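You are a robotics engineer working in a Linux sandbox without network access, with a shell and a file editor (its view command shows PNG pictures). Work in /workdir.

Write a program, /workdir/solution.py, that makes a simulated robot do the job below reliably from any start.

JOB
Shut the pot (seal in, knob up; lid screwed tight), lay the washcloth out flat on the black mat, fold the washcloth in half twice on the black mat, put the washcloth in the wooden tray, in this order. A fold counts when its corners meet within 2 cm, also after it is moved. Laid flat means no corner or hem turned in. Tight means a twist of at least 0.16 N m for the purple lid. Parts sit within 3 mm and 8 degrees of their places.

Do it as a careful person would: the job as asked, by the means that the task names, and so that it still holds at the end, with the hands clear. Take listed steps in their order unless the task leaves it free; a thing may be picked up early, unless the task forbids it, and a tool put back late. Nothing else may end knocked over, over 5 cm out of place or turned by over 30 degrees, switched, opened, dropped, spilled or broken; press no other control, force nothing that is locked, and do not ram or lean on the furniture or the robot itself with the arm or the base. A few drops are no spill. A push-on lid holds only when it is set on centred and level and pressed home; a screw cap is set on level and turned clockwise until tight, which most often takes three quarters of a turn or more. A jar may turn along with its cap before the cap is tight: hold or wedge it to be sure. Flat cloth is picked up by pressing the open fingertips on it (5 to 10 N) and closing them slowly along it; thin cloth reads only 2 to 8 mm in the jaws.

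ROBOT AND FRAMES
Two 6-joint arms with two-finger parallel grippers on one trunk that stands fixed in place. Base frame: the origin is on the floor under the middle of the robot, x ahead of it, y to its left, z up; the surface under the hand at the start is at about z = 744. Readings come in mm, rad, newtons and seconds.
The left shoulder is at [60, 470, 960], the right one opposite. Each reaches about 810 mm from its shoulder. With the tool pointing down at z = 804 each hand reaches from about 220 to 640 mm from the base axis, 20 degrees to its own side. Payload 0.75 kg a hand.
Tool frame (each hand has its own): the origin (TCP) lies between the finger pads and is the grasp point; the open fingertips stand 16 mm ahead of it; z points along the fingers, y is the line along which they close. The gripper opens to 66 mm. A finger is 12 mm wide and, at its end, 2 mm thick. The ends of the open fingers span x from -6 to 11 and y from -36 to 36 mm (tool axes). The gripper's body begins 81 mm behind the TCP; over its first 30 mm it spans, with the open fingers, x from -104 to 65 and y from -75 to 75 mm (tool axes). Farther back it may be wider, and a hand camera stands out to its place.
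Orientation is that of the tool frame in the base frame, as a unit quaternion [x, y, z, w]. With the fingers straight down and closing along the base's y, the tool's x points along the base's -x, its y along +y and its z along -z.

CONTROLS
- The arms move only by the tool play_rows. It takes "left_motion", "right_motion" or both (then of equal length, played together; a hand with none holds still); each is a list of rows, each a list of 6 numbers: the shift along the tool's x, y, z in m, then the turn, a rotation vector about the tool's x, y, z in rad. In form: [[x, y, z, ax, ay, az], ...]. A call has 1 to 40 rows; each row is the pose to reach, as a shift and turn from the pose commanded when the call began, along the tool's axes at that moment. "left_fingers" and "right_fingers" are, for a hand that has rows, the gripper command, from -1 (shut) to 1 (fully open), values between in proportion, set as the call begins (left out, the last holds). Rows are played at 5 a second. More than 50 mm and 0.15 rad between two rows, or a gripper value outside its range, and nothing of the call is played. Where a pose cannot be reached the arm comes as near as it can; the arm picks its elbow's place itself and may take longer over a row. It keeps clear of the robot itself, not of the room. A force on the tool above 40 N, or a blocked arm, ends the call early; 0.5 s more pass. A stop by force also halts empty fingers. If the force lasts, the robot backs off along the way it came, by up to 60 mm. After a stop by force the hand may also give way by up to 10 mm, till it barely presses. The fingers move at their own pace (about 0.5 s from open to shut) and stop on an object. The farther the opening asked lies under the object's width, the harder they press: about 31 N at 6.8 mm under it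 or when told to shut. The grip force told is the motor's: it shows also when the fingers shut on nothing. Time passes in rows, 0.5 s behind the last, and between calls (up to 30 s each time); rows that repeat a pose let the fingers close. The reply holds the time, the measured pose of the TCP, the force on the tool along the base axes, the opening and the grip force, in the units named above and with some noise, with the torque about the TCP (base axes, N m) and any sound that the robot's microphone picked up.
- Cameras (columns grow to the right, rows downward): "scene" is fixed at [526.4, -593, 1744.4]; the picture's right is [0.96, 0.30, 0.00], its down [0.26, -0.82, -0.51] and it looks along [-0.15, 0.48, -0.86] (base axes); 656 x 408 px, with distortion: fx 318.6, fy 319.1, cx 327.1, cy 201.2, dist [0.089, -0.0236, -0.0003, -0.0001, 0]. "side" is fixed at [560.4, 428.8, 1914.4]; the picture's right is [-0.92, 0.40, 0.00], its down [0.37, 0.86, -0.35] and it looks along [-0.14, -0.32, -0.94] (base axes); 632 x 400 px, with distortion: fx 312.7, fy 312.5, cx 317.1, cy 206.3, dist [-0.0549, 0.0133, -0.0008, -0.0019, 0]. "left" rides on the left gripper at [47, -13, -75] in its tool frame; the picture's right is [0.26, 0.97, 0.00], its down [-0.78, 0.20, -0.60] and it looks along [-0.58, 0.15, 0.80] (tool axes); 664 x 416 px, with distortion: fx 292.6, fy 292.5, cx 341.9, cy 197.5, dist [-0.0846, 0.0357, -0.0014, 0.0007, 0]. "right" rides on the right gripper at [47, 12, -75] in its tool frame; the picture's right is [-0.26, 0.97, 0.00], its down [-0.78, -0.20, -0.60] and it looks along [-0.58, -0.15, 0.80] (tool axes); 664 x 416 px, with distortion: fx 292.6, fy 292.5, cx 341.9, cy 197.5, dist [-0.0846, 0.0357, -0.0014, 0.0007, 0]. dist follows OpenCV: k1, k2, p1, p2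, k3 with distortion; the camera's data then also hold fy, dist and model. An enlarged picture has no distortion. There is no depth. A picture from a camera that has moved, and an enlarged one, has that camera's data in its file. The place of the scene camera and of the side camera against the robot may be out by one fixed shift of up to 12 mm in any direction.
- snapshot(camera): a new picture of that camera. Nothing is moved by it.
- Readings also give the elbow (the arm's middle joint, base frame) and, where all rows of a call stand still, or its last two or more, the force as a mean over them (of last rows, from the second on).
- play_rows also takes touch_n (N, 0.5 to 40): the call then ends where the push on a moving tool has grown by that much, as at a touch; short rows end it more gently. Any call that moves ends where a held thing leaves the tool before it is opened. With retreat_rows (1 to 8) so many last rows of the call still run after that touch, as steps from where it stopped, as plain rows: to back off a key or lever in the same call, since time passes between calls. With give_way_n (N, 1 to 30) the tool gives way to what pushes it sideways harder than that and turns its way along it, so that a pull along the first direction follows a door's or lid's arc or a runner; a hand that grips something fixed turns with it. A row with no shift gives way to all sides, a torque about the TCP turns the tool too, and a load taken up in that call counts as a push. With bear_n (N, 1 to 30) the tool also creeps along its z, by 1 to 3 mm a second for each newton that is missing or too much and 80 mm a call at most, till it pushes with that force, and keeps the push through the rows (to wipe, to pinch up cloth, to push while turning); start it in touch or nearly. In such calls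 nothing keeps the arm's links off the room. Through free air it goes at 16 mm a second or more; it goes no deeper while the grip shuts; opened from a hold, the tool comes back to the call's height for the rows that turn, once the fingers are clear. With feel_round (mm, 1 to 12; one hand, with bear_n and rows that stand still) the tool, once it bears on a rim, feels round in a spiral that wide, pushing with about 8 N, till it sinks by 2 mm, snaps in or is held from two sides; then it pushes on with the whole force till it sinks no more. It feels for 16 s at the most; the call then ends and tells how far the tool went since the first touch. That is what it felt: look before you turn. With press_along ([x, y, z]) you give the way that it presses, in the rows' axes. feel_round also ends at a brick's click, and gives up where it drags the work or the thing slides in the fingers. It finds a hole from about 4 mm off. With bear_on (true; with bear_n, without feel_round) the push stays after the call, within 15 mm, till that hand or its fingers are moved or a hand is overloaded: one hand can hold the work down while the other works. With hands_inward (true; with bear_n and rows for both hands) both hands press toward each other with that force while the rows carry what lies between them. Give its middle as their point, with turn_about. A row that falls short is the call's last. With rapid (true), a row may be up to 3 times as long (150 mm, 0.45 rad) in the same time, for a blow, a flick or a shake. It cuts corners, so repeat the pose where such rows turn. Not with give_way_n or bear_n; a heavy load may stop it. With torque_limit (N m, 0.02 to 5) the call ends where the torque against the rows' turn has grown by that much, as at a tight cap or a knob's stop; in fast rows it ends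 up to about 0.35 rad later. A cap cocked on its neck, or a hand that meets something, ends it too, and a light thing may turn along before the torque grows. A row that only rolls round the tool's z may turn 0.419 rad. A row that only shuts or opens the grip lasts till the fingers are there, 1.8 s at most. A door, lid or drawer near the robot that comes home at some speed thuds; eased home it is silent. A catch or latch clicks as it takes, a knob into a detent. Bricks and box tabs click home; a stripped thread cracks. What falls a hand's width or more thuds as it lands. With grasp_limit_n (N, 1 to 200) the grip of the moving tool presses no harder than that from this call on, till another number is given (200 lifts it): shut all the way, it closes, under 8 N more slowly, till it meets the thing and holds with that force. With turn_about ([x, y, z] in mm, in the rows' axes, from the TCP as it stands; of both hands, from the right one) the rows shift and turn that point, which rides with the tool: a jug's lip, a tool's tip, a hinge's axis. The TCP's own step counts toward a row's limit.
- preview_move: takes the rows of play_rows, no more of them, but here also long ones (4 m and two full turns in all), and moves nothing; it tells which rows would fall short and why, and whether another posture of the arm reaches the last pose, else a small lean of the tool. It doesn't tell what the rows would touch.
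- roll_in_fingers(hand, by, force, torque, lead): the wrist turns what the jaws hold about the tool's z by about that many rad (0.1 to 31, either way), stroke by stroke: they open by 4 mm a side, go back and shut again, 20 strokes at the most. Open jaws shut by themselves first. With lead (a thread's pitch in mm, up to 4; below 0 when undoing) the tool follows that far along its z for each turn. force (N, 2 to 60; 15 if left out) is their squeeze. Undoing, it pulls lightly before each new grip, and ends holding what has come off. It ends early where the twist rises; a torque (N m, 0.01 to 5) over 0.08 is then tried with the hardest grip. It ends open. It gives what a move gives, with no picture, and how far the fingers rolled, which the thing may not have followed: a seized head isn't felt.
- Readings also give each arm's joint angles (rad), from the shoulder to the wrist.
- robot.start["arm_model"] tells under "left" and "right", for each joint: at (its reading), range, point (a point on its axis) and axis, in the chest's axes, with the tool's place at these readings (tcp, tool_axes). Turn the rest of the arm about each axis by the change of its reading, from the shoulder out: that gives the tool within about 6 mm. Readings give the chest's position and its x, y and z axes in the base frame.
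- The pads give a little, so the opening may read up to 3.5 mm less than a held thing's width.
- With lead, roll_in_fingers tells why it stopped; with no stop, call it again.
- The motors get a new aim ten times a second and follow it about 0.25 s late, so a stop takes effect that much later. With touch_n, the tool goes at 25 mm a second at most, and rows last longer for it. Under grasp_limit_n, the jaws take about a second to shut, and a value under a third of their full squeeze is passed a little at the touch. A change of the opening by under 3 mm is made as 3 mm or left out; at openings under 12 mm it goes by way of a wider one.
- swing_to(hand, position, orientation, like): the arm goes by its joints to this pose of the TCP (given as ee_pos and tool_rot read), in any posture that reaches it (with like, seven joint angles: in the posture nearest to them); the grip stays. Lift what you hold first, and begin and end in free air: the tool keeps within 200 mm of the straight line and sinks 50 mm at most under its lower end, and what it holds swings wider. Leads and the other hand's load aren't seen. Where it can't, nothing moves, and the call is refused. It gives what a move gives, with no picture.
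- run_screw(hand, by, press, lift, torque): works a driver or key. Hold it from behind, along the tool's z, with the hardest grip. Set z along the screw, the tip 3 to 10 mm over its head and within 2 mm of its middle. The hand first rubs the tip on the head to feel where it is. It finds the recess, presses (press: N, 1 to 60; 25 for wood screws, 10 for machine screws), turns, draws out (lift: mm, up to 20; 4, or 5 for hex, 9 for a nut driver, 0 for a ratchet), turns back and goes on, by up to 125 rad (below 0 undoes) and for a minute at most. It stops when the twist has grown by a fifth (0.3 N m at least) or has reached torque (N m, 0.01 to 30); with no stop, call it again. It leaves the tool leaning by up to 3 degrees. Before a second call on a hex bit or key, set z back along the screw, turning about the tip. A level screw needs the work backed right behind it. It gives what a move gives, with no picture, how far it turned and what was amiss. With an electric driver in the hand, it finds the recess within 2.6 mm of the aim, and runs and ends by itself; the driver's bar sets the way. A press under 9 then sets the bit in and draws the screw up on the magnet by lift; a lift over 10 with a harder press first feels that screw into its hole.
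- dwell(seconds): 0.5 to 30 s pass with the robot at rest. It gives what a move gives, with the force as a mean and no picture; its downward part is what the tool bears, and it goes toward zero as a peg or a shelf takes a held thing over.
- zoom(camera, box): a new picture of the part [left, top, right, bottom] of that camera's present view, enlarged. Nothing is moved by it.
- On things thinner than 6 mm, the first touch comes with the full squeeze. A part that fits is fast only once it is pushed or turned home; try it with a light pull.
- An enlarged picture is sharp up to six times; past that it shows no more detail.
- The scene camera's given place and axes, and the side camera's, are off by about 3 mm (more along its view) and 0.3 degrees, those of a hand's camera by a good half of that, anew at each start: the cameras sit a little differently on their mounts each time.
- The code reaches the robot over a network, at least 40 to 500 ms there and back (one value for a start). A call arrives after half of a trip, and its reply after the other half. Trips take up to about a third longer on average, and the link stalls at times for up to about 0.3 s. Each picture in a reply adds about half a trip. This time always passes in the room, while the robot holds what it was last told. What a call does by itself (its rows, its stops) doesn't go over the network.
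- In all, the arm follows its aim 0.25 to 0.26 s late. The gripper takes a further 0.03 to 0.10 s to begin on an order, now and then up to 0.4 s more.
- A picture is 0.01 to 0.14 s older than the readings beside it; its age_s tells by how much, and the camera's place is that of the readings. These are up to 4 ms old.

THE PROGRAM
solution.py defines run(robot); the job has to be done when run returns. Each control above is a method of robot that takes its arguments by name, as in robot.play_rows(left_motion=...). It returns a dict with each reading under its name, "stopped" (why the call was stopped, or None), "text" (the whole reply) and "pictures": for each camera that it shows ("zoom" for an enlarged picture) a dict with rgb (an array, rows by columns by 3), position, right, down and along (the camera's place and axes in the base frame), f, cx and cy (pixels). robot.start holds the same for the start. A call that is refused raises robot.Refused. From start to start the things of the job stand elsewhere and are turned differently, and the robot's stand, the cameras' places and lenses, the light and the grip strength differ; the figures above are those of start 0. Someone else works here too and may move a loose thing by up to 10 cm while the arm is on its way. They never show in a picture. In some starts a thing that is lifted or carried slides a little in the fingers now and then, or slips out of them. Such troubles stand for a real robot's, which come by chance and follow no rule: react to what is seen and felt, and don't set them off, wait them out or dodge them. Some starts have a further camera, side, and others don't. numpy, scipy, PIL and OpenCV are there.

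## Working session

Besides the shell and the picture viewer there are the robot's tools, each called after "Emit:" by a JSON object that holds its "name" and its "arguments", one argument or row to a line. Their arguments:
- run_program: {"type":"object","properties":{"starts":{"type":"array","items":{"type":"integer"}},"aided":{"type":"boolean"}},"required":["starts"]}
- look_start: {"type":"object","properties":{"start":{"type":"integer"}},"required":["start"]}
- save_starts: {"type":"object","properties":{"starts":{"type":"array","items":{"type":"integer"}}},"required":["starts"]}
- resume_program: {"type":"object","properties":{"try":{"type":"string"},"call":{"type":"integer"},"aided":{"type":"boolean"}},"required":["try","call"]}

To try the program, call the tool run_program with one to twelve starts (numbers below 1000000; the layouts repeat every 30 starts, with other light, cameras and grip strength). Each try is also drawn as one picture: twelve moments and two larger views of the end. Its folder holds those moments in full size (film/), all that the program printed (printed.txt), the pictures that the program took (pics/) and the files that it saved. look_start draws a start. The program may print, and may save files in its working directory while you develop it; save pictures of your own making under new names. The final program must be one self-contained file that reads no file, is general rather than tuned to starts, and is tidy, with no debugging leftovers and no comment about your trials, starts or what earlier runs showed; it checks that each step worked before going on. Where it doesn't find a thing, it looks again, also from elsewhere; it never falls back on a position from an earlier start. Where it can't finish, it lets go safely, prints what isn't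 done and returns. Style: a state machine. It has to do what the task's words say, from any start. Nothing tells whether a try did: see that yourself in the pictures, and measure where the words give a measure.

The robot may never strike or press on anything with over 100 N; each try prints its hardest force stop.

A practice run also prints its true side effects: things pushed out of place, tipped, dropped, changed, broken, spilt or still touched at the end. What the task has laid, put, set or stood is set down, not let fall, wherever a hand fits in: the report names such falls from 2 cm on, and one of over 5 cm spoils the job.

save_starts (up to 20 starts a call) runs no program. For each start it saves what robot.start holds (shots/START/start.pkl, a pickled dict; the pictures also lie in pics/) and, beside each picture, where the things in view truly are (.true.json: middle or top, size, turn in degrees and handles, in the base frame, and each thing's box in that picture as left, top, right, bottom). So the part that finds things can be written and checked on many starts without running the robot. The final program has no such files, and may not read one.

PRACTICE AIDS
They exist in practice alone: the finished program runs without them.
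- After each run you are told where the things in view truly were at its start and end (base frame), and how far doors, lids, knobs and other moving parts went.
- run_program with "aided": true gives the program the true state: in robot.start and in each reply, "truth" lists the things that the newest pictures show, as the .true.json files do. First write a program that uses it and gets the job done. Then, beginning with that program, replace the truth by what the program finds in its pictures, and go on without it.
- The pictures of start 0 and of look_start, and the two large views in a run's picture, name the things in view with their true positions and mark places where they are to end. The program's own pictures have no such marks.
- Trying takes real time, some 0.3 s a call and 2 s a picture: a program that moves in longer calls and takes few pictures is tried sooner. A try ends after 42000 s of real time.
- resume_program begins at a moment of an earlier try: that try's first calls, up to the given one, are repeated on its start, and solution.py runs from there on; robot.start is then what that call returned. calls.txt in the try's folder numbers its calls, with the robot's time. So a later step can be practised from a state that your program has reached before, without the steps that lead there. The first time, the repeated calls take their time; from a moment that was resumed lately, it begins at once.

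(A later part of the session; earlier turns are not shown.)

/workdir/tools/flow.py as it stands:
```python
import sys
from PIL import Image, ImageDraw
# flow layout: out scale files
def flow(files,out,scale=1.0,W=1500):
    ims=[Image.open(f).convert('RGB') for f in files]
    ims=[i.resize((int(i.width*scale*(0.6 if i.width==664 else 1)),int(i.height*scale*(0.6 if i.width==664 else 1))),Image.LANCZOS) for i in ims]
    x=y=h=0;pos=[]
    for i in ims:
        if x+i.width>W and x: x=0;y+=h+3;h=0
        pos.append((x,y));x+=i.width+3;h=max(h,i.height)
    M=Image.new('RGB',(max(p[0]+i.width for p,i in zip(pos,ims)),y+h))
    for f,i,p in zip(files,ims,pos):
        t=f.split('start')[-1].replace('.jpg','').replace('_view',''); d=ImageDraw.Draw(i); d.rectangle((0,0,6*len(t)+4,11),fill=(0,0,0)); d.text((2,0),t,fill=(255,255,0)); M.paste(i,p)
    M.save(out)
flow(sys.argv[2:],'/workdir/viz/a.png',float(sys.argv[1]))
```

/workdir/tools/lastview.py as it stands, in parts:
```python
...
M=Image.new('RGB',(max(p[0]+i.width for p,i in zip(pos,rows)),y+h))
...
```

```bash
cd /workdir && for d in runs/099_start*; do awk -v d=$d '/STATE fold_once/{p=1; print "== " d} /REL fold1|TROUBLE/{if(p)print; p=0} p&&/REL flat|landed|shut|  cloth|\] cloth|close look/' $d/log.txt | cut -c1-150 | awk '/cloth/{c=$0; next} /carried/{next} /close look/{next} {print} /shut right/{getline; print}' ; done | sed -n '1,200p' | grep -v "^\[[0-9 s]*\] cloth.*open 0.[0-6]" | sed 's/lean.*roll/roll/' | head -75
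```

```text
== runs/099_start0
[124 226s] REL flat 0 1 2 3 BR [613,-142,1] TR-BR [-290,5,0] BL [606,146,9] TL-BL [-289,4,-6]
[129 234s]   landed left [466.4 140.9   1.5] off [ 0.7 -0.2  2.2] yaw -88.8 roll 0.3 [ 2.  -1.6 10.5]
[129 234s]   landed right [ 470.5 -131.2    1.5] off [0.4 1.2 1.5] yaw 89.63 roll 0.15 [3.  3.5 9.9]
[130 240s]   shut left 3.1 moved [-2.  -0.5  2. ] roll -0.19 [-0.2 -0.5 14.6]
[130 240s]   shut right 8.2 moved [-0.1  0.   1.2] roll -0.01 [ 0.8  1.1 10.8]
[132 240s] cloth [[595, -144, 1], [334, -142, 1], [331, 155, 1], [589, 145, 9]] open 0.91 top 15.0 pairs 261 all 399
[143 257s] REL fold1 BR [478,-101,7] TR-BR [-2,0,-1] BL [472,186,11] TL-BL [5,9,-10]
== runs/099_start12
[78 136s] REL flat 0 1 2 3 BR [626,-162,9] TR-BR [-279,37,-8] BL [645,128,2] TL-BL [-290,20,6]
[83 144s]   landed left [498.9 128.    1.5] off [ 1.9 -0.3  0.8] yaw -94.57 roll 0.12 [ 1.  -0.3 12. ]
[83 144s]   landed right [ 488.4 -144.3    1.5] off [1.7 0.4 1.5] yaw 84.85 roll 0.06 [ 1.2  1.2 11. ]
[84 150s]   shut left 2.6 moved [-0.3 -0.1  0.8] roll -0.36 [ 0.6 -0.6 14. ]
[84 150s]   shut right 6.7 moved [1.6 0.6 1.4] roll -0.16 [ 1.4  1.3 11.9]
[86 150s] cloth [[608, -165, 7], [356, -132, 1], [367, 150, 3], [630, 131, 2]] open 0.92 top 18.0 pairs 264 all 397
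[97 166s] REL fold1 BR [462,-107,13] TR-BR [16,24,-2] BL [479,187,5] TL-BL [-8,15,-4]
== runs/099_start2
[235 447s] REL flat 1 2 3 0 BR [625,-130,1] TR-BR [-294,-13,2] BL [618,160,1] TL-BL [-289,-24,6]
[240 456s]   landed left [479.2 144.7   1.5] off [-0.2 -1.5  1.2] yaw -88.41 roll 0.08 [ 4.  -3.5 10. ]
[240 456s]   landed right [ 478.  -128.3    1.5] off [ 2.6 -0.2  2.4] yaw 91.2 roll 0.17 [ 2.2  1.2 11.6]
[241 462s]   shut left 3.6 moved [-0.2 -0.4  1.3] roll -0.09 [ 2.2 -1.8 10. ]
[241 462s]   shut right 2.9 moved [0.8 0.5 2.4] roll 0.18 [-1.2 -1.2 13.8]
[243 462s] cloth [[599, 162, 1], [609, -130, 1], [345, -147, 3], [340, 139, 7]] open 0.92 top 16.0 pairs 265 all 400
[254 480s] REL fold1 BR [481,-90,2] TR-BR [-3,-22,-1] BL [461,199,1] TL-BL [23,-23,10]
== runs/099_start24
[98 169s] REL flat 0 1 2 3 BR [625,-98,14] TR-BR [-292,11,-8] BL [627,193,1] TL-BL [-290,9,0]
[103 176s]   landed left [481.9 188.8   1.5] off [2.  1.2 1.5] yaw -92.13 roll -0.05 [ 1.1 -0.   9.8]
[103 176s]   landed right [478.9 -83.4   1.5] off [ 1.4 -1.4  1.3] yaw 88.68 roll -0.08 [ 0.4  0.7 12.9]
[104 182s]   shut left 8.3 moved [1.9 1.3 1.5] roll 0.03 [-0.2  0.6 11.7]
[104 182s]   shut right 4.3 moved [ 2.8 -2.   1.3] roll -0.24 [ 3.3  2.1 12.4]
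[106 182s] cloth [[611, -97, 13], [347, -92, 5], [347, 203, 1], [608, 199, 1]] open 0.91 top 20.0 pairs 264 all 400
[117 197s] REL fold1 BR [478,-104,15] TR-BR [-2,1,-14] BL [477,190,4] TL-BL [2,1,-1]
== runs/099_start24
[259 432s] REL flat 3 0 1 2 BR [620,-89,1] TR-BR [-295,-5,4] BL [625,198,1] TL-BL [-296,-3,3]
[264 439s]   landed left [478.6 186.3   1.5] off [ 1.2 -1.2  1.5] yaw -90.48 roll 0.13 [ 5.  -3.5 11.7]
[264 439s]   landed right [474.6 -84.4   1.5] off [2.9 0.3 1.3] yaw 89.39 roll 0.31 [ 1.8  0.9 11.4]
[265 445s]   shut left 3.2 moved [-0.5 -0.7  1.3] roll -0.04 [ 1.5 -1.8 12.9]
[265 445s]   shut right 2.9 moved [-0.2  1.4  1.3] roll 0.15 [ 3.7  3.7 13.9]
[267 445s] cloth [[338, -94, 2], [346, 203, 4], [608, 201, 1], [602, -89, 1]] open 0.92 top 18.0 pairs 264 all 400
[278 460s] REL fold1 BR [478,-91,4] TR-BR [0,-10,1] BL [474,196,2] TL-BL [0,-1,-1]
== runs/099_start3
[152 262s] REL flat 1 0 3 2 BR [701,-141,5] TR-BR [-292,-10,0] BL [700,146,3] TL-BL [-286,-14,-2]
[157 270s]   landed left [556.1 135.7   1.5] off [-0.3 -0.  -0.1] yaw -83.41 roll 11.2 [ 2.1 -1.   9.8]
[157 270s]   landed right [ 555.1 -134.2    1.5] off [1.8 2.1 3.4] yaw 92.11 roll 8.83 [ 0.6  1.  11.6]
[158 276s]   shut left 2.6 moved [-1.1  0.9 -0.3] roll 11.04 [ 5.4 -3.2 12. ]
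[158 276s]   shut right 2.6 moved [-0.1  2.8  3.4] roll 8.48 [-4.5 -2.3 12.7]
[160 276s] cloth [[424, -149, 3], [684, -143, 6], [683, 151, 2], [426, 140, 1]] open 0.9 top 15.0 pairs 260 all 396
[171 290s] REL fold1 BR [539,-100,7] TR-BR [0,-2,-6] BL [536,189,14] TL-BL [-14,-5,-6]
== runs/099_start5
[78 133s] REL flat 1 0 3 2 BR [680,-145,4] TR-BR [-287,1,6] BL [690,145,1] TL-BL [-296,0,9]
[83 141s]   landed left [542.2 136.5   1.5] off [ 0.4  0.1 -0.2] yaw -90.25 roll -0.01 [-0.4  0.2  8. ]
[83 141s]   landed right [ 538.8 -131.7    1.5] off [1.3 0.8 2.2] yaw 90.02 roll 8.76 [ 7.4  4.9 10.9]
[84 147s]   shut left 2.7 moved [ 1.1  0.5 -0.3] roll 0.06 [ 4.4 -2.8  9.2]
[84 147s]   shut right 3.7 moved [-0.5 -0.3  1.8] roll 8.44 [ 1.2  0.7 13.8]
[86 147s] cloth [[405, -145, 6], [665, -148, 4], [678, 148, 1], [411, 150, 9]] open 0.93 top 15.0 pairs 267 all 401
[97 162s] REL fold1 BR [523,-102,5] TR-BR [-1,-4,-4] BL [527,194,2] TL-BL [-2,-4,-1]
== runs/099_start6
[79 134s] REL flat 0 1 2 3 BR [631,-135,1] TR-BR [-294,-16,4] BL [612,149,14] TL-BL [-289,-10,-13]
[84 142s]   landed left [471.9 140.    1.5] off [0.4 0.4 0.3] yaw -87.28 roll 0.16 [ 1.3 -0.5  8.2]
[84 142s]   landed right [ 481.4 -130.4    1.5] off [0.1 0.  0.2] yaw 93.57 roll -0.0 [ 2.7  2.5 11.7]
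[85 148s]   shut left 2.9 moved [0.  0.3 0.2] roll 0.16 [ 1.6 -0.9 10.7]
[85 148s]   shut right 2.9 moved [-0.2  0.   0.1] roll -0.25 [ 2.5  2.2 12.4]
[87 148s] cloth [[616, -138, 1], [350, -151, 5], [337, 144, 1], [597, 152, 14]] open 0.92 top 17.0 pairs 266 all 397
[98 163s] REL fold1 BR [480,-105,2] TR-BR [-3,3,-1] BL [472,187,15] TL-BL [-1,5,-14]
```

```bash
cd /workdir && cat tools/lastview.py | head -20; python3 - <<'E'
import glob
from PIL import Image, ImageDraw
L=[('1',100),('17',255),('23',113),('23',140),('6',275),('8',124),('8',162),('9',75),('9',94),('9',132),('0',102),('2',84),('5',287),('24',237),('3',130)]
W=300;M=Image.new('RGB',(5*W,3*W))
for k,(s,n) in enumerate(L):
    f=glob.glob('runs/099_start%s/d%03d_view.jpg'%(s,n))[0]; i=Image.open(f); i=i.crop((0,0,i.width//3,i.height)); r=W/max(i.size); i=i.resize((int(i.width*r),int(i.height*r)),Image.LANCZOS)
    ImageDraw.Draw(i).text((2,0),'%s:%d'%(s,n),fill=(0,255,255)); M.paste(i,(k%5*W,k//5*W))
M.save('viz/a.png')
E
```

```text
# lastview.py RUN scale start:state ... : first panel of the view that ends each such state
import sys,re,glob
from PIL import Image, ImageDraw
run,scale=sys.argv[1],float(sys.argv[2]); rows=[]
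for a in sys.argv[3:]:
    s,want=a.split(':'); d='/workdir/runs/%s_start%s/'%(run,s); state=''; row=[]
    for l in open(d+'log.txt'):
        m=re.match(r'\[(\d+) \d+s\] (\w+) ?(\w*)',l)
        if not m: continue
        if m[2]=='STATE': state=m[3]
        if m[2]=='sheet' and re.match(want,state):
            f=sorted(x for x in glob.glob(d+'d*view.jpg') if int(x[-12:-9])<=int(m[1]))[-1]
            i=Image.open(f); n=3 if i.width>1.9*i.height or i.width>700 else 2
            i=i.crop((0,0,i.width//n,i.height)); i=i.resize((int(i.width*scale),int(i.height*scale)),Image.LANCZOS); ImageDraw.Draw(i).text((2,0),s+'/'+m[1],fill=(255,255,0)); row.append(i)
    rows+=row
x=y=h=0;pos=[]
for i in rows:
    if x+i.width>1500: x=0;y+=h+2;h=0
    pos.append((x,y));x+=i.width+2;h=max(h,i.height)
M=Image.new('RGB',(max(p[0]+i.width for p,i in zip(pos,rows)),y+h))
```

View /workdir/viz/a.png

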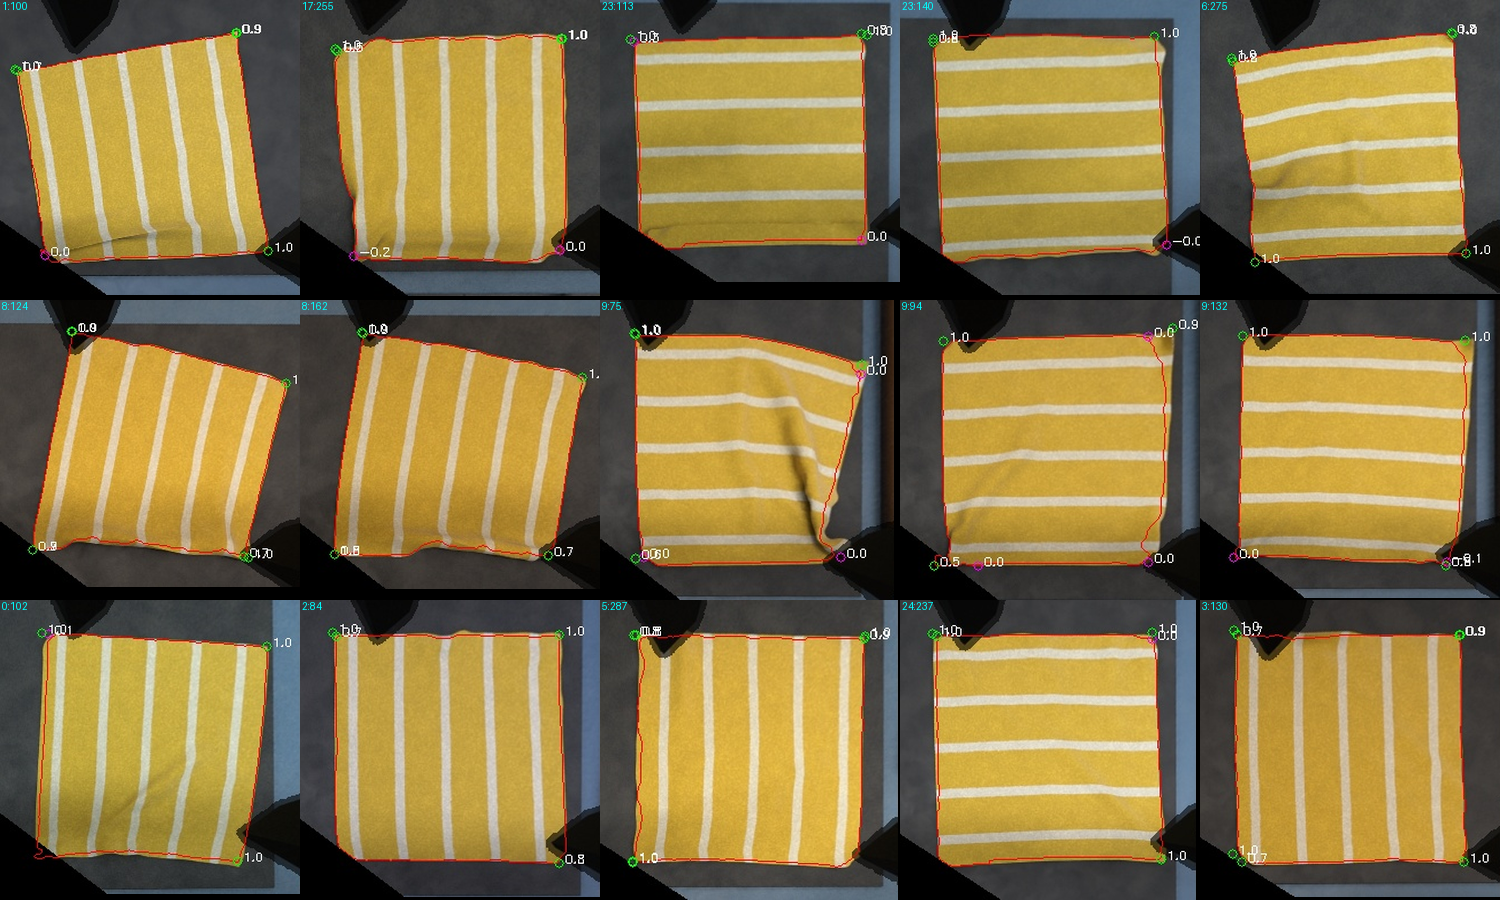

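```bash
cd /workdir && for s in 5 6 17 23 12 1 9 8 2 3 0 24; do awk -v s=$s '/STATE/{st=$4} /view area/{v=$0} /\] cloth/{c=$0} /HANG/{h=$4 " " $5} /TROUBLE (stretch|trail|lay|judge)/{print s, $0, "| hang", h; print "    ", substr(v,1,190); print "    ", substr(c,1,120)}' runs/099_start$s/log.txt; done | cut -c1-200; grep -h "told.*out of reach" runs/099*/log.txt | cut -c1-210 | head -8
```

```text
5 [203 324s] TROUBLE stretch the cloth is out of reach | hang right 290.0
     [203 324s] view area 0.33 [([558, 136], 93, 1.0, [174, 96]), ([588, -103], 91, 0.9, [54, 96])]
     [203 324s] cloth [[589, 143, 1], [556, 139, 5], [656, -142, 1], [695, -132, 5]] open 0.35 top 29.0 pairs 40 all 305
6 [137 208s] TROUBLE trail the hand did not get to the cloth | hang left 314.0
     [133 203s] view area 0.30 [([444, 151], 98, 0.8, [114, 30]), ([489, 103], 85, 0.7, [36, 30]), ([489, -16], 97, 0.6, [66, 30]), ([328, 146], 96, 0.6, [30, 114])]
     [133 203s] cloth [[488, -16, 1], [455, -55, 1], [446, 149, 1], [480, 102, 9]] open 0.35 top 48.0 pairs 59 all 204
6 [175 274s] TROUBLE trail from close by the cloth does not look as it did | hang left 140.0
     [175 274s] view area 0.08 [([495, 31], 82, 0.8, [36, 66])]
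     [170 264s] cloth [[401, -144, 6], [358, -113, 1], [351, -30, 1], [380, -73, 1]] open 0.22 top 55.0 pairs 53 all 125
6 [216 352s] TROUBLE stretch the cloth is out of reach | hang left 294.0
     [216 352s] view area 0.32 [([642, 133], 107, 1.0, [54, 30]), ([498, -126], 89, 1.0, [84, 258]), ([580, 156], 72, 0.9, [294, 60])]
     [216 352s] cloth [[615, 99, 2], [619, 69, 25], [639, -153, 19], [612, -155, 18]] open 0.37 top 30.0 pairs 38 all 255
6 [302 510s] TROUBLE judge_cloth the fingers closed on nothing | hang right 304.0
     [296 501s] view area 0.07 [([611, 64], 73, 1.0, [102, 54]), ([577, 157], 98, 0.6, [72, 96])]
     [300 507s] cloth [[342, -152, 1], [336, 132, 1], [575, 153, 1], [616, -113, 15]] open 0.92 top 19.0 pairs 277 all 384
17 [53 85s] TROUBLE stretch the cloth slipped or the hand was stopped | hang left 308.0
     [48 73s] view area 0.05 []
     [52 83s] cloth [[463, -126, 0], [434, -71, 1], [553, 132, 1], [597, 25, 1]] open 0.39 top 30.0 pairs 116 all 273
17 [147 273s] TROUBLE stretch the cloth is out of reach | hang right 340.0
     [147 273s] view area 0.45 [([486, 41], 91, 1.0, [288, 144]), ([682, -188], 101, 0.7, [30, 30])]
     [147 273s] cloth [[630, -216, 5], [489, 38, 1], [662, 138, 20], [533, -61, 5]] open 0.44 top 35.0 pairs 201 all 356
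23 [192 362s] TROUBLE stretch no second corner trails | hang left 340.0
     [192 362s] view area 0.49 []
     [192 362s] cloth [[595, -66, 25], [457, 146, 20], [609, 241, 1], [417, 74, 11]] open 0.48 top 35.0 pairs 227 all 308
23 [235 454s] TROUBLE stretch the cloth is out of reach | hang left 310.0
     [235 454s] view area 0.51 []
     [235 454s] cloth [[597, -76, 5], [503, 141, 10], [644, 253, 1], [409, 138, 12]] open 0.53 top 45.0 pairs 262 all 332
12 [216 402s] TROUBLE stretch no second corner trails | hang right 378.0
     [216 402s] view area 0.51 []
     [216 402s] cloth [[619, -203, 5], [471, 39, 1], [654, 180, 15], [501, -32, 17]] open 0.54 top 32.0 pairs 231 all 385
9 [204 410s] TROUBLE judge_cloth the cloth is out of reach | hang left 362.0
     [204 410s] view area 0.06 [([526, -175], 94, 0.9, [90, 84])]
     [200 404s] cloth [[330, 138, 1], [594, 73, 7], [527, -177, 8], [328, -130, 14]] open 0.75 top 27.0 pairs 268 all 372
2 [95 179s] TROUBLE lay the cloth slipped or the hand was stopped | hang left 312.0
     [88 167s] view area 0.09 [([624, -132], 85, 0.6, [90, 78])]
     [93 174s] cloth [[606, -113, 12], [340, -131, 1], [327, 148, 11], [612, 147, 11]] open 0.97 top 12.0 pairs 279 all 389
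2 [119 214s] TROUBLE judge_cloth from close by the cloth does not look as it did | hang left 312.0
     [119 214s] view area 0.08 []
     [119 214s] cloth [[612, -132, 10], [341, -133, 1], [326, 148, 11], [605, 137, 9]] open 0.95 top 23.0 pairs 279 all 400
3 [71 118s] TROUBLE stretch the hand did not get to the cloth | hang left 306.0
     [69 114s] view area 0.09 [([657, 138], 77, 1.0, [54, 66]), ([564, 94], 91, 1.0, [96, 102])]
     [69 114s] cloth [[673, -141, 19], [696, -150, 8], [566, 94, 1], [604, 113, 1]] open 0.34 top 28.0 pairs 42 all 279
[201 390s]    told: {'right hand out of reach, approached as far as the arm can': "row 1 (row 1: the arm can't take that pose from this posture; short by 0.0 mm and 0.07 rad)"}
[250 492s]    told: {'right hand out of reach, approached as far as the arm can': "row 1 (row 1: the arm can't take that pose from this posture; short by 0.0 mm and 0.052 rad)"}
[135 247s]    told: {'right hand out of reach, approached as far as the arm can': "row 1 (row 1: the arm can't take that pose from this posture; short by 0.0 mm and 0.052 rad)"}
[71 126s]    told: {'left hand out of reach, approached as far as the arm can': "row 1 (row 1: the arm can't take that pose from this posture; short by 0.0 mm and 0.07 rad)"}
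[71 118s]    told: {'left hand out of reach, approached as far as the arm can': 'row 9 (row 9: joint 2 at its end (1 is at the shoulder); short by 5.0 mm and 0.0 rad)'}
[188 310s]    told: {'right hand out of reach, approached as far as the arm can': 'row 3 (row 3: the arm would meet the other arm; short by 5.0 mm and 0.017 rad)'}
[191 312s]    told: {'right hand out of reach, approached as far as the arm can': 'row 1 (row 1: the arm would meet the other arm; short by 14.0 mm and 0.0 rad)'}
[122 195s]    told: {'right hand out of reach, approached as far as the arm can': 'row 7 (row 7: the arm would meet the other arm; short by 11.0 mm and 0.0 rad)'}
```

```bash
cd /workdir && python3 tools/flow.py 0.9 runs/099_start23/d192_view.jpg runs/099_start23/d235_view.jpg runs/099_start12/d216_view.jpg runs/099_start17/d147_view.jpg runs/099_start5/d203_view.jpg runs/099_start6/d216_view.jpg; awk '/STATE stretch 2/{p=1} p; /TROUBLE/{if(p)exit}' runs/099_start23/log.txt | grep -v "told\|checkp" | cut -c1-170
```

```text
[175 329s] STATE stretch 2
[179 334s] view area 0.42 [([300, 12], 84, 1.0, [120, 120])]
[179 334s] cloth [[301, 16, 4], [454, 119, 1], [615, 190, 1], [412, 29, 10]] open 0.46 top 26.0 pairs 176 all 359
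[181 339s] view area 0.07 [([300, 11], 83, 1.0, [30, 66])]
[181 339s] cloth [[301, 16, 4], [454, 119, 1], [616, 190, 1], [412, 29, 10]] open 0.46 top 26.0 pairs 177 all 360
[181 339s]   close look right [299.6  12. ] [ 0.4 -1.4] err [-1.1 -4.9]
[183 343s]   landed right [307.   16.2   1.2] off [1.4 3.5 2.8] yaw -51.37 lean [2.2 1.7] roll 2.43 [ -7.7 -12.7  15.4]
[184 345s]   shut right 1.6 moved [7.  6.  3.4] roll 3.25 [-2.5 -4.3 13.6]
[185 345s] cloth [[311, 27, 11], [454, 119, 1], [616, 191, 1], [411, 29, 10]] open 0.45 top 24.0 pairs 177 all 346
[186 351s]   carried left 1.8 [264.6 274.  283.6] off [-0.4  1.5  3.6] yaw -0.42 tilt 1.24
[186 351s]   carried right 1.6 [263.8 -68.5 277.4] off [-1.2 -0.2 -2.6] yaw 1.47 tilt 0.23
[187 355s]   carried left 1.8 [600.3 271.3  15.9] off [-4.7 -1.2 -4.1] yaw -0.42 tilt 5.95
[187 355s]   carried right 1.6 [603.1 -65.4  20.9] off [-1.9  2.9  0.9] yaw 1.47 tilt 30.41
[192 362s] view area 0.49 []
[192 362s] cloth [[595, -66, 25], [457, 146, 20], [609, 241, 1], [417, 74, 11]] open 0.48 top 35.0 pairs 227 all 308
[192 362s] TROUBLE stretch no second corner trails
```

View /workdir/viz/a.png

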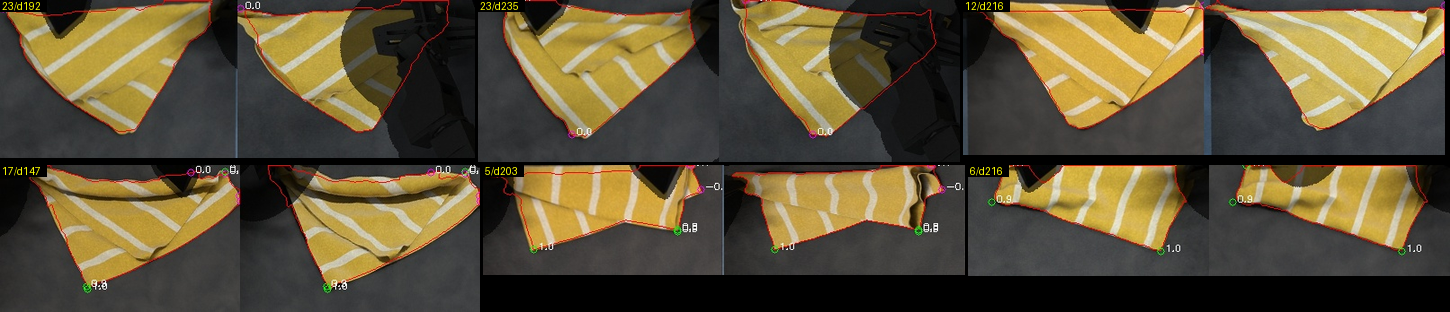

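```bash
cd /workdir && wc -l src/* && cat src/70_hand.py
```

```text
   111 src/10_geometry.py
   201 src/20_picture.py
   323 src/30_arm.py
    79 src/40_survey.py
    89 src/50_rounds.py
   220 src/55_pot.py
   241 src/60_clothview.py
    33 src/62_tray.py
   242 src/70_hand.py
   348 src/75_cloth.py
   156 src/90_main.py
   137 src/dev.py
  2180 total
def stance(nip, z, yaw, lean=(0.0, 0.0)):
    """Where a hand's nip is, over the mat; which way its camera looks; which way, and how far, its fingers point out."""
    return np.r_[nip[:2], z, yaw, lean]


def stance_pose(at, nip):
    axes = tool_axes(at[3], length(at[4:]), bearing(at[4:]))
    return Pose(at[:3] + MAT_Z * UP - axes @ nip, axes)


class Pinch:
    """A planned pinch. A scoop has one fingertip on the cloth and the other beside its edge, which it slips under."""

    def __init__(self, landing, opening, inward, draw=(0.0, 0.0), press=6.0):
        self.stance, self.opening, self.inward = landing, opening, inward
        self.draw, self.press = at_height(draw, 0.0), press
        self.nip = lowest_nip(abs(landing[4:] @ heading(landing[3])))

    @property
    def pose(self):
        return stance_pose(self.stance, self.nip)


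class Hand:
    """An arm that pinches and carries cloth, led by stances."""

    # The inner fingertip lands this far inside the hem: any deeper, and the hem is pinched double and stays creased.
    SCOOP_DEPTH, SCOOP_MARGIN, SCOOP_DRAW = 19.0, 6.5, 7.0
    TIP_DEPTH = 24.5
    # Between fingertips any closer together, the cloth is too stiff to buckle.
    RIDGE_OPENING = 44.0

    def __init__(self, arm):
        self.arm = arm
        self.stance = None
        self.pinch = None
        self.nip = lowest_nip(0.0)

    @property
    def place(self):
        pose = self.arm.pose
        return pose.p + pose.R @ self.nip

    @property
    def holds(self):
        return self.pinch is not None and self.arm.opening > 0.3

    def pose(self, at):
        """The stance's pose, leaning out or back and at last drawn in as reach demands."""
        outward = heading(self.arm.azimuth(at))
        for drawn in np.arange(0, 200, 8):
            for lean in sorted(np.arange(-0.6, 1.55 - at[4:] @ outward, 0.03), key=abs):
                pose = stance_pose(at + np.r_[-drawn * outward, 0, 0, lean * outward], self.nip)
                if self.arm.reaches(pose, self.arm.STRETCH - 5):
                    return pose
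        raise Trouble(f"the {self.arm.name} hand cannot carry the cloth there")

    def level_stance(self, place, z, yaws, freedom, least_tilt=0.0, roll=np.zeros(2)):
        """The stance with both fingertips level at place but for roll, near one of these yaws; None if out of reach."""
        choices = []
        for yaw in yaws:
            yaw = self.arm.azimuth(place) + wrap(yaw - self.arm.azimuth(place))
            for change in np.arange(-freedom, freedom + 0.01, 0.1):
                for tilt in np.arange(least_tilt, 0.9, 0.05):
                    side = across(heading(yaw + change))
                    choice = stance(place, z, yaw + change, tilt * heading(yaw + change) + (roll @ side) * side)
                    if self.arm.reaches(stance_pose(choice, lowest_nip(tilt)), self.arm.STRETCH + 15):
                        cost = tilt ** 2 + 2 * change ** 2 + 0.02 * abs(yaw - self.arm.azimuth(place))
                        choices.append((cost, len(choices), choice))
                        break
        return min(choices)[2] if choices else None

    def plan_scoop(self, spot, floor, ways=(-1, 1), depth=SCOOP_DEPTH):
        """Shuts across this spot of the cloth's outline, with the outer fingertip rolled down to the floor."""
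        opening, inward = depth + self.SCOOP_MARGIN, spot.inward
        middle = spot.place + (depth - opening / 2) * inward
        yaws = [bearing(inward) + way * np.pi / 2 for way in ways]
        landing = self.level_stance(middle, floor + 1.25, yaws, 0.4, roll=1.5 / opening * inward)
        if landing is None:
            return None
        inner = across(heading(landing[3]))
        inner *= np.sign(inner @ inward)
        return Pinch(landing, opening, inward, self.SCOOP_DRAW * inner)

    def plan_ridge(self, spot, depth, z, way, least_tilt=0.0):
        """Shuts along the rim, so that the cloth rises in a ridge. way is 1 with the camera looking inwards, else -1."""
        landing = self.level_stance(spot.place + depth * spot.inward, z, [bearing(way * spot.inward)], 0.1, least_tilt)
        return None if landing is None else Pinch(landing, self.RIDGE_OPENING, spot.inward)

    def plan_clamp(self, spot, z):
        """Shuts across a thick, rounded fold from just over the cloth, and so takes all of its layers."""
        landing = self.level_stance(spot.place + 4 * spot.inward, z, [bearing(spot.inward) - np.pi / 2], 0.1)
        return None if landing is None else Pinch(landing, self.RIDGE_OPENING, spot.inward, press=0.0)


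class Hem:
    """A hem that both hands hold by its scooped corners.

    Its axis is the bearing from the right hand to the left. A hand's flip tells how far the cloth has swung
    over under it: SAME_FACE as it was scooped, HANGING, or TURNED_OVER."""

    SAME_FACE, HANGING, TURNED_OVER = -1.0, 0.0, 1.0

    def __init__(self, corners, ways):
        """ways: for each hand, which way this hem ran from its corner when that was scooped."""
        self.width = CLOTH_SIDE
        self.sides, self.yaws, self.twists = {}, {}, {}
        for hand, way in ways.items():
            corner, pinch = corners[hand], hand.pinch
            side = self.sides[hand] = np.sign(across(way) @ corner.inward)
            self.width -= max((pinch.stance[:2] - corner.place) @ way, 8.0)
            self.yaws[hand] = pinch.stance[3] - bearing(pinch.inward) + side * np.pi / 2
            self.twists[hand] = side * np.clip(np.arcsin(np.clip(way @ pinch.inward, -1, 1)), 0.0, 1.1)

    def stances(self, middle, z, axis, flips=HANGING):
        found = {}
        for hand, twist in self.twists.items():
            hanging = wrap(self.yaws[hand] + axis + (hand.arm.side + 1) * np.pi / 2)
            flip = flips[hand] if isinstance(flips, dict) else flips
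            found[hand] = stance(middle + hand.arm.side * self.width / 2 * heading(axis), z, hanging + flip * twist)
        return found

    def trailing(self):
        """The flips with which the cloth lies to the right of the axis."""
        return {hand: self.SAME_FACE if side == hand.arm.side else self.TURNED_OVER
                for hand, side in self.sides.items()}


class Hands:
    """What both hands do with cloth."""

    GRIP, LOOSE = 30.0, 26.0

    def __init__(self, rig):
        self.rig = rig
        self.left, self.right = self.both = Hand(rig.left), Hand(rig.right)

    def hover(self, pinches):
        """Brings each open hand over the place of its pinch, a little back so that its camera sees that."""
        if None in pinches.values():
            raise Trouble("the cloth is out of reach")
        paths = {}
        for hand, pinch in pinches.items():
            goal = pinch.pose
            above = within_reach(hand.arm, goal.shifted(at_height(-20 * heading(pinch.stance[3]), 10.0) - 62 * goal.R[:, 2]))
            paths[hand.arm] = [halfway(hand.arm, hand.arm.pose, above), above]
        if self.rig.move(paths, openings={arm: FULL_OPENING for arm in paths}, rest=2):
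            raise Trouble("the hand did not get to the cloth")

    def land(self, pinches):
        """Presses the open fingertips down for each hand's pinch, all at once."""
        if None in pinches.values():
            raise Trouble("the cloth is out of reach")
        approach, landing = {}, {}
        for hand, pinch in pinches.items():
            arm, goal = hand.arm, pinch.pose
            pressed = arm.pushing(goal, -pinch.press * UP)
            approach[arm] = [goal.shifted(10 * UP - 22 * goal.R[:, 2]), arm.pushing(goal, 12 * UP), arm.pushing(goal, 5 * UP)]
            landing[arm] = [arm.pushing(goal, 2 * UP), goal, pressed, pressed.shifted(pinch.draw)]
        if (self.rig.move(approach, openings={hand.arm: pinch.opening for hand, pinch in pinches.items()}, rest=1)
                or self.rig.move(landing, speed=30, rest=1, touching=True)):
            raise Trouble("the hand did not get to the cloth")

    def pinch(self, pinches):
        """Lands the fingertips and shuts them."""
        self.land(pinches)
        for hand, pinch in pinches.items():
            hand.pinch, hand.nip = pinch, pinch.nip
            log("  landed", hand.arm.name, pinch.stance[:3], "off", hand.place - pinch.stance[:3] - MAT_Z * UP, "yaw", np.degrees(pinch.stance[3]), "lean", np.degrees(pinch.stance[4:]), "roll", np.degrees(hand.arm.pose.R[:2, 2] @ pinch.inward), hand.arm.force)  # DEV
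        self.rig.shut([hand.arm for hand in pinches], self.GRIP)
        for hand, pinch in pinches.items():
            hand.stance = np.r_[hand.place - MAT_Z * UP, pinch.stance[3:]]
            log("  shut", hand.arm.name, hand.arm.opening, "moved", hand.stance[:3] - pinch.stance[:3], "roll", np.degrees(hand.arm.pose.R[:2, 2] @ pinch.inward), hand.arm.force)  # DEV
        peek(self.rig, [hand.arm for hand in pinches])  # DEV

    def carry(self, stops, speed=150.0, rest=1):
        """Leads the hands, in step, through the stops; each stop gives their stances."""
        hands = list(stops[0])
        goals = {hand.arm: [] for hand in hands}
        for stop in stops:
            changes = np.array([stop[hand] - hand.stance for hand in hands])
            steps = int(max(np.abs(changes[:, :3]).max() / 60, np.abs(changes[:, 3:]).max() / 0.4)) + 1
            for hand in hands:
                goals[hand.arm] += [hand.pose(s) for s in np.linspace(hand.stance, stop[hand], steps + 1)[1:]]
                hand.stance = stop[hand]
        stopped = self.rig.move(goals, speed=speed, rest=rest)
        for hand in hands: log("  carried", hand.arm.name, hand.arm.opening, hand.place - MAT_Z * UP, "off", hand.place - hand.stance[:3] - MAT_Z * UP, "yaw", np.degrees(hand.stance[3]), "tilt", np.degrees(tilt_of(hand.arm.pose.R)))  # DEV
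        if stopped or not all(hand.holds for hand in hands):
            raise Trouble("the cloth slipped or the hand was stopped")

    def raised(self, hands, by):
        return {hand: hand.stance + [0, 0, by, 0, 0, 0] for hand in hands}

    def release(self, hands, opening=32.0):
        """Opens the fingers and lifts them off the cloth."""
        arms = [hand.arm for hand in hands]
        self.rig.still(arms, 2, {arm: opening for arm in arms})
        for hand in hands:
            hand.pinch = None
        self.rig.move({arm: within_reach(arm, arm.pose.shifted(60 * UP)) for arm in arms}, speed=80)

    def lay_corners(self, outward):
        """Lets the scooped corners go and brushes each over, across the fingers and outwards."""
        self.rig.still([hand.arm for hand in self.both], 2, {hand.arm: self.LOOSE for hand in self.both})
        paths = {}
        for hand in self.both:
            hand.pinch = None
            way = across(heading(hand.stance[3]))
            way *= np.sign(way @ outward)
            low = 5 + abs(hand.arm.pose.R[2, 1]) * self.LOOSE / 2
            paths[hand.arm] = [hand.pose(np.r_[hand.stance[:2] + distance * way, height, hand.stance[3:]])
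                               for distance, height in ((4, low), (20, low), (24, low + 60))]
        self.rig.move(paths, speed=70)

    def push(self, hand, pinch, distance):
        """Lands the open fingertips as for this pinch and slides the top layer inwards with them."""
        arm, way = hand.arm, at_height(pinch.inward, 0.0)
        self.land({hand: pinch})
        start, aim = arm.pose.tip, distance
        for _ in range(3):
            goal = pinch.pose.shifted(aim * way)
            if self.rig.move({arm: arm.pushing(goal, 1.8 * way - 3 * UP)}, speed=30, rest=2, touching=True):
                raise Trouble("the hand was stopped on the cloth")
            short = distance - (arm.pose.tip - start) @ way
            log("  slid", arm.pose.tip - start, arm.force)  # DEV
            if short < 4:
                break
            aim += short
        here = Pose(arm.pose.p, goal.R)
        self.rig.move({arm: [here.shifted(5 * UP), here.shifted(30 * UP)]}, speed=60)

    def set_down(self, mat):
        """Lowers whatever is still held, and lets go."""
        hands = [hand for hand in self.both if hand.pinch is not None]
        lower = {hand: stance(mat.place(np.clip(mat.local(hand.place), -MAT_HALF, MAT_HALF)), 25, hand.stance[3])
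                 for hand in hands if hand.holds and hand.place[2] > MAT_Z + 45}
        if lower:
            self.rig.move({hand.arm: hand.pose(at) for hand, at in lower.items()}, speed=120)
        if hands:
            self.release(hands)
```

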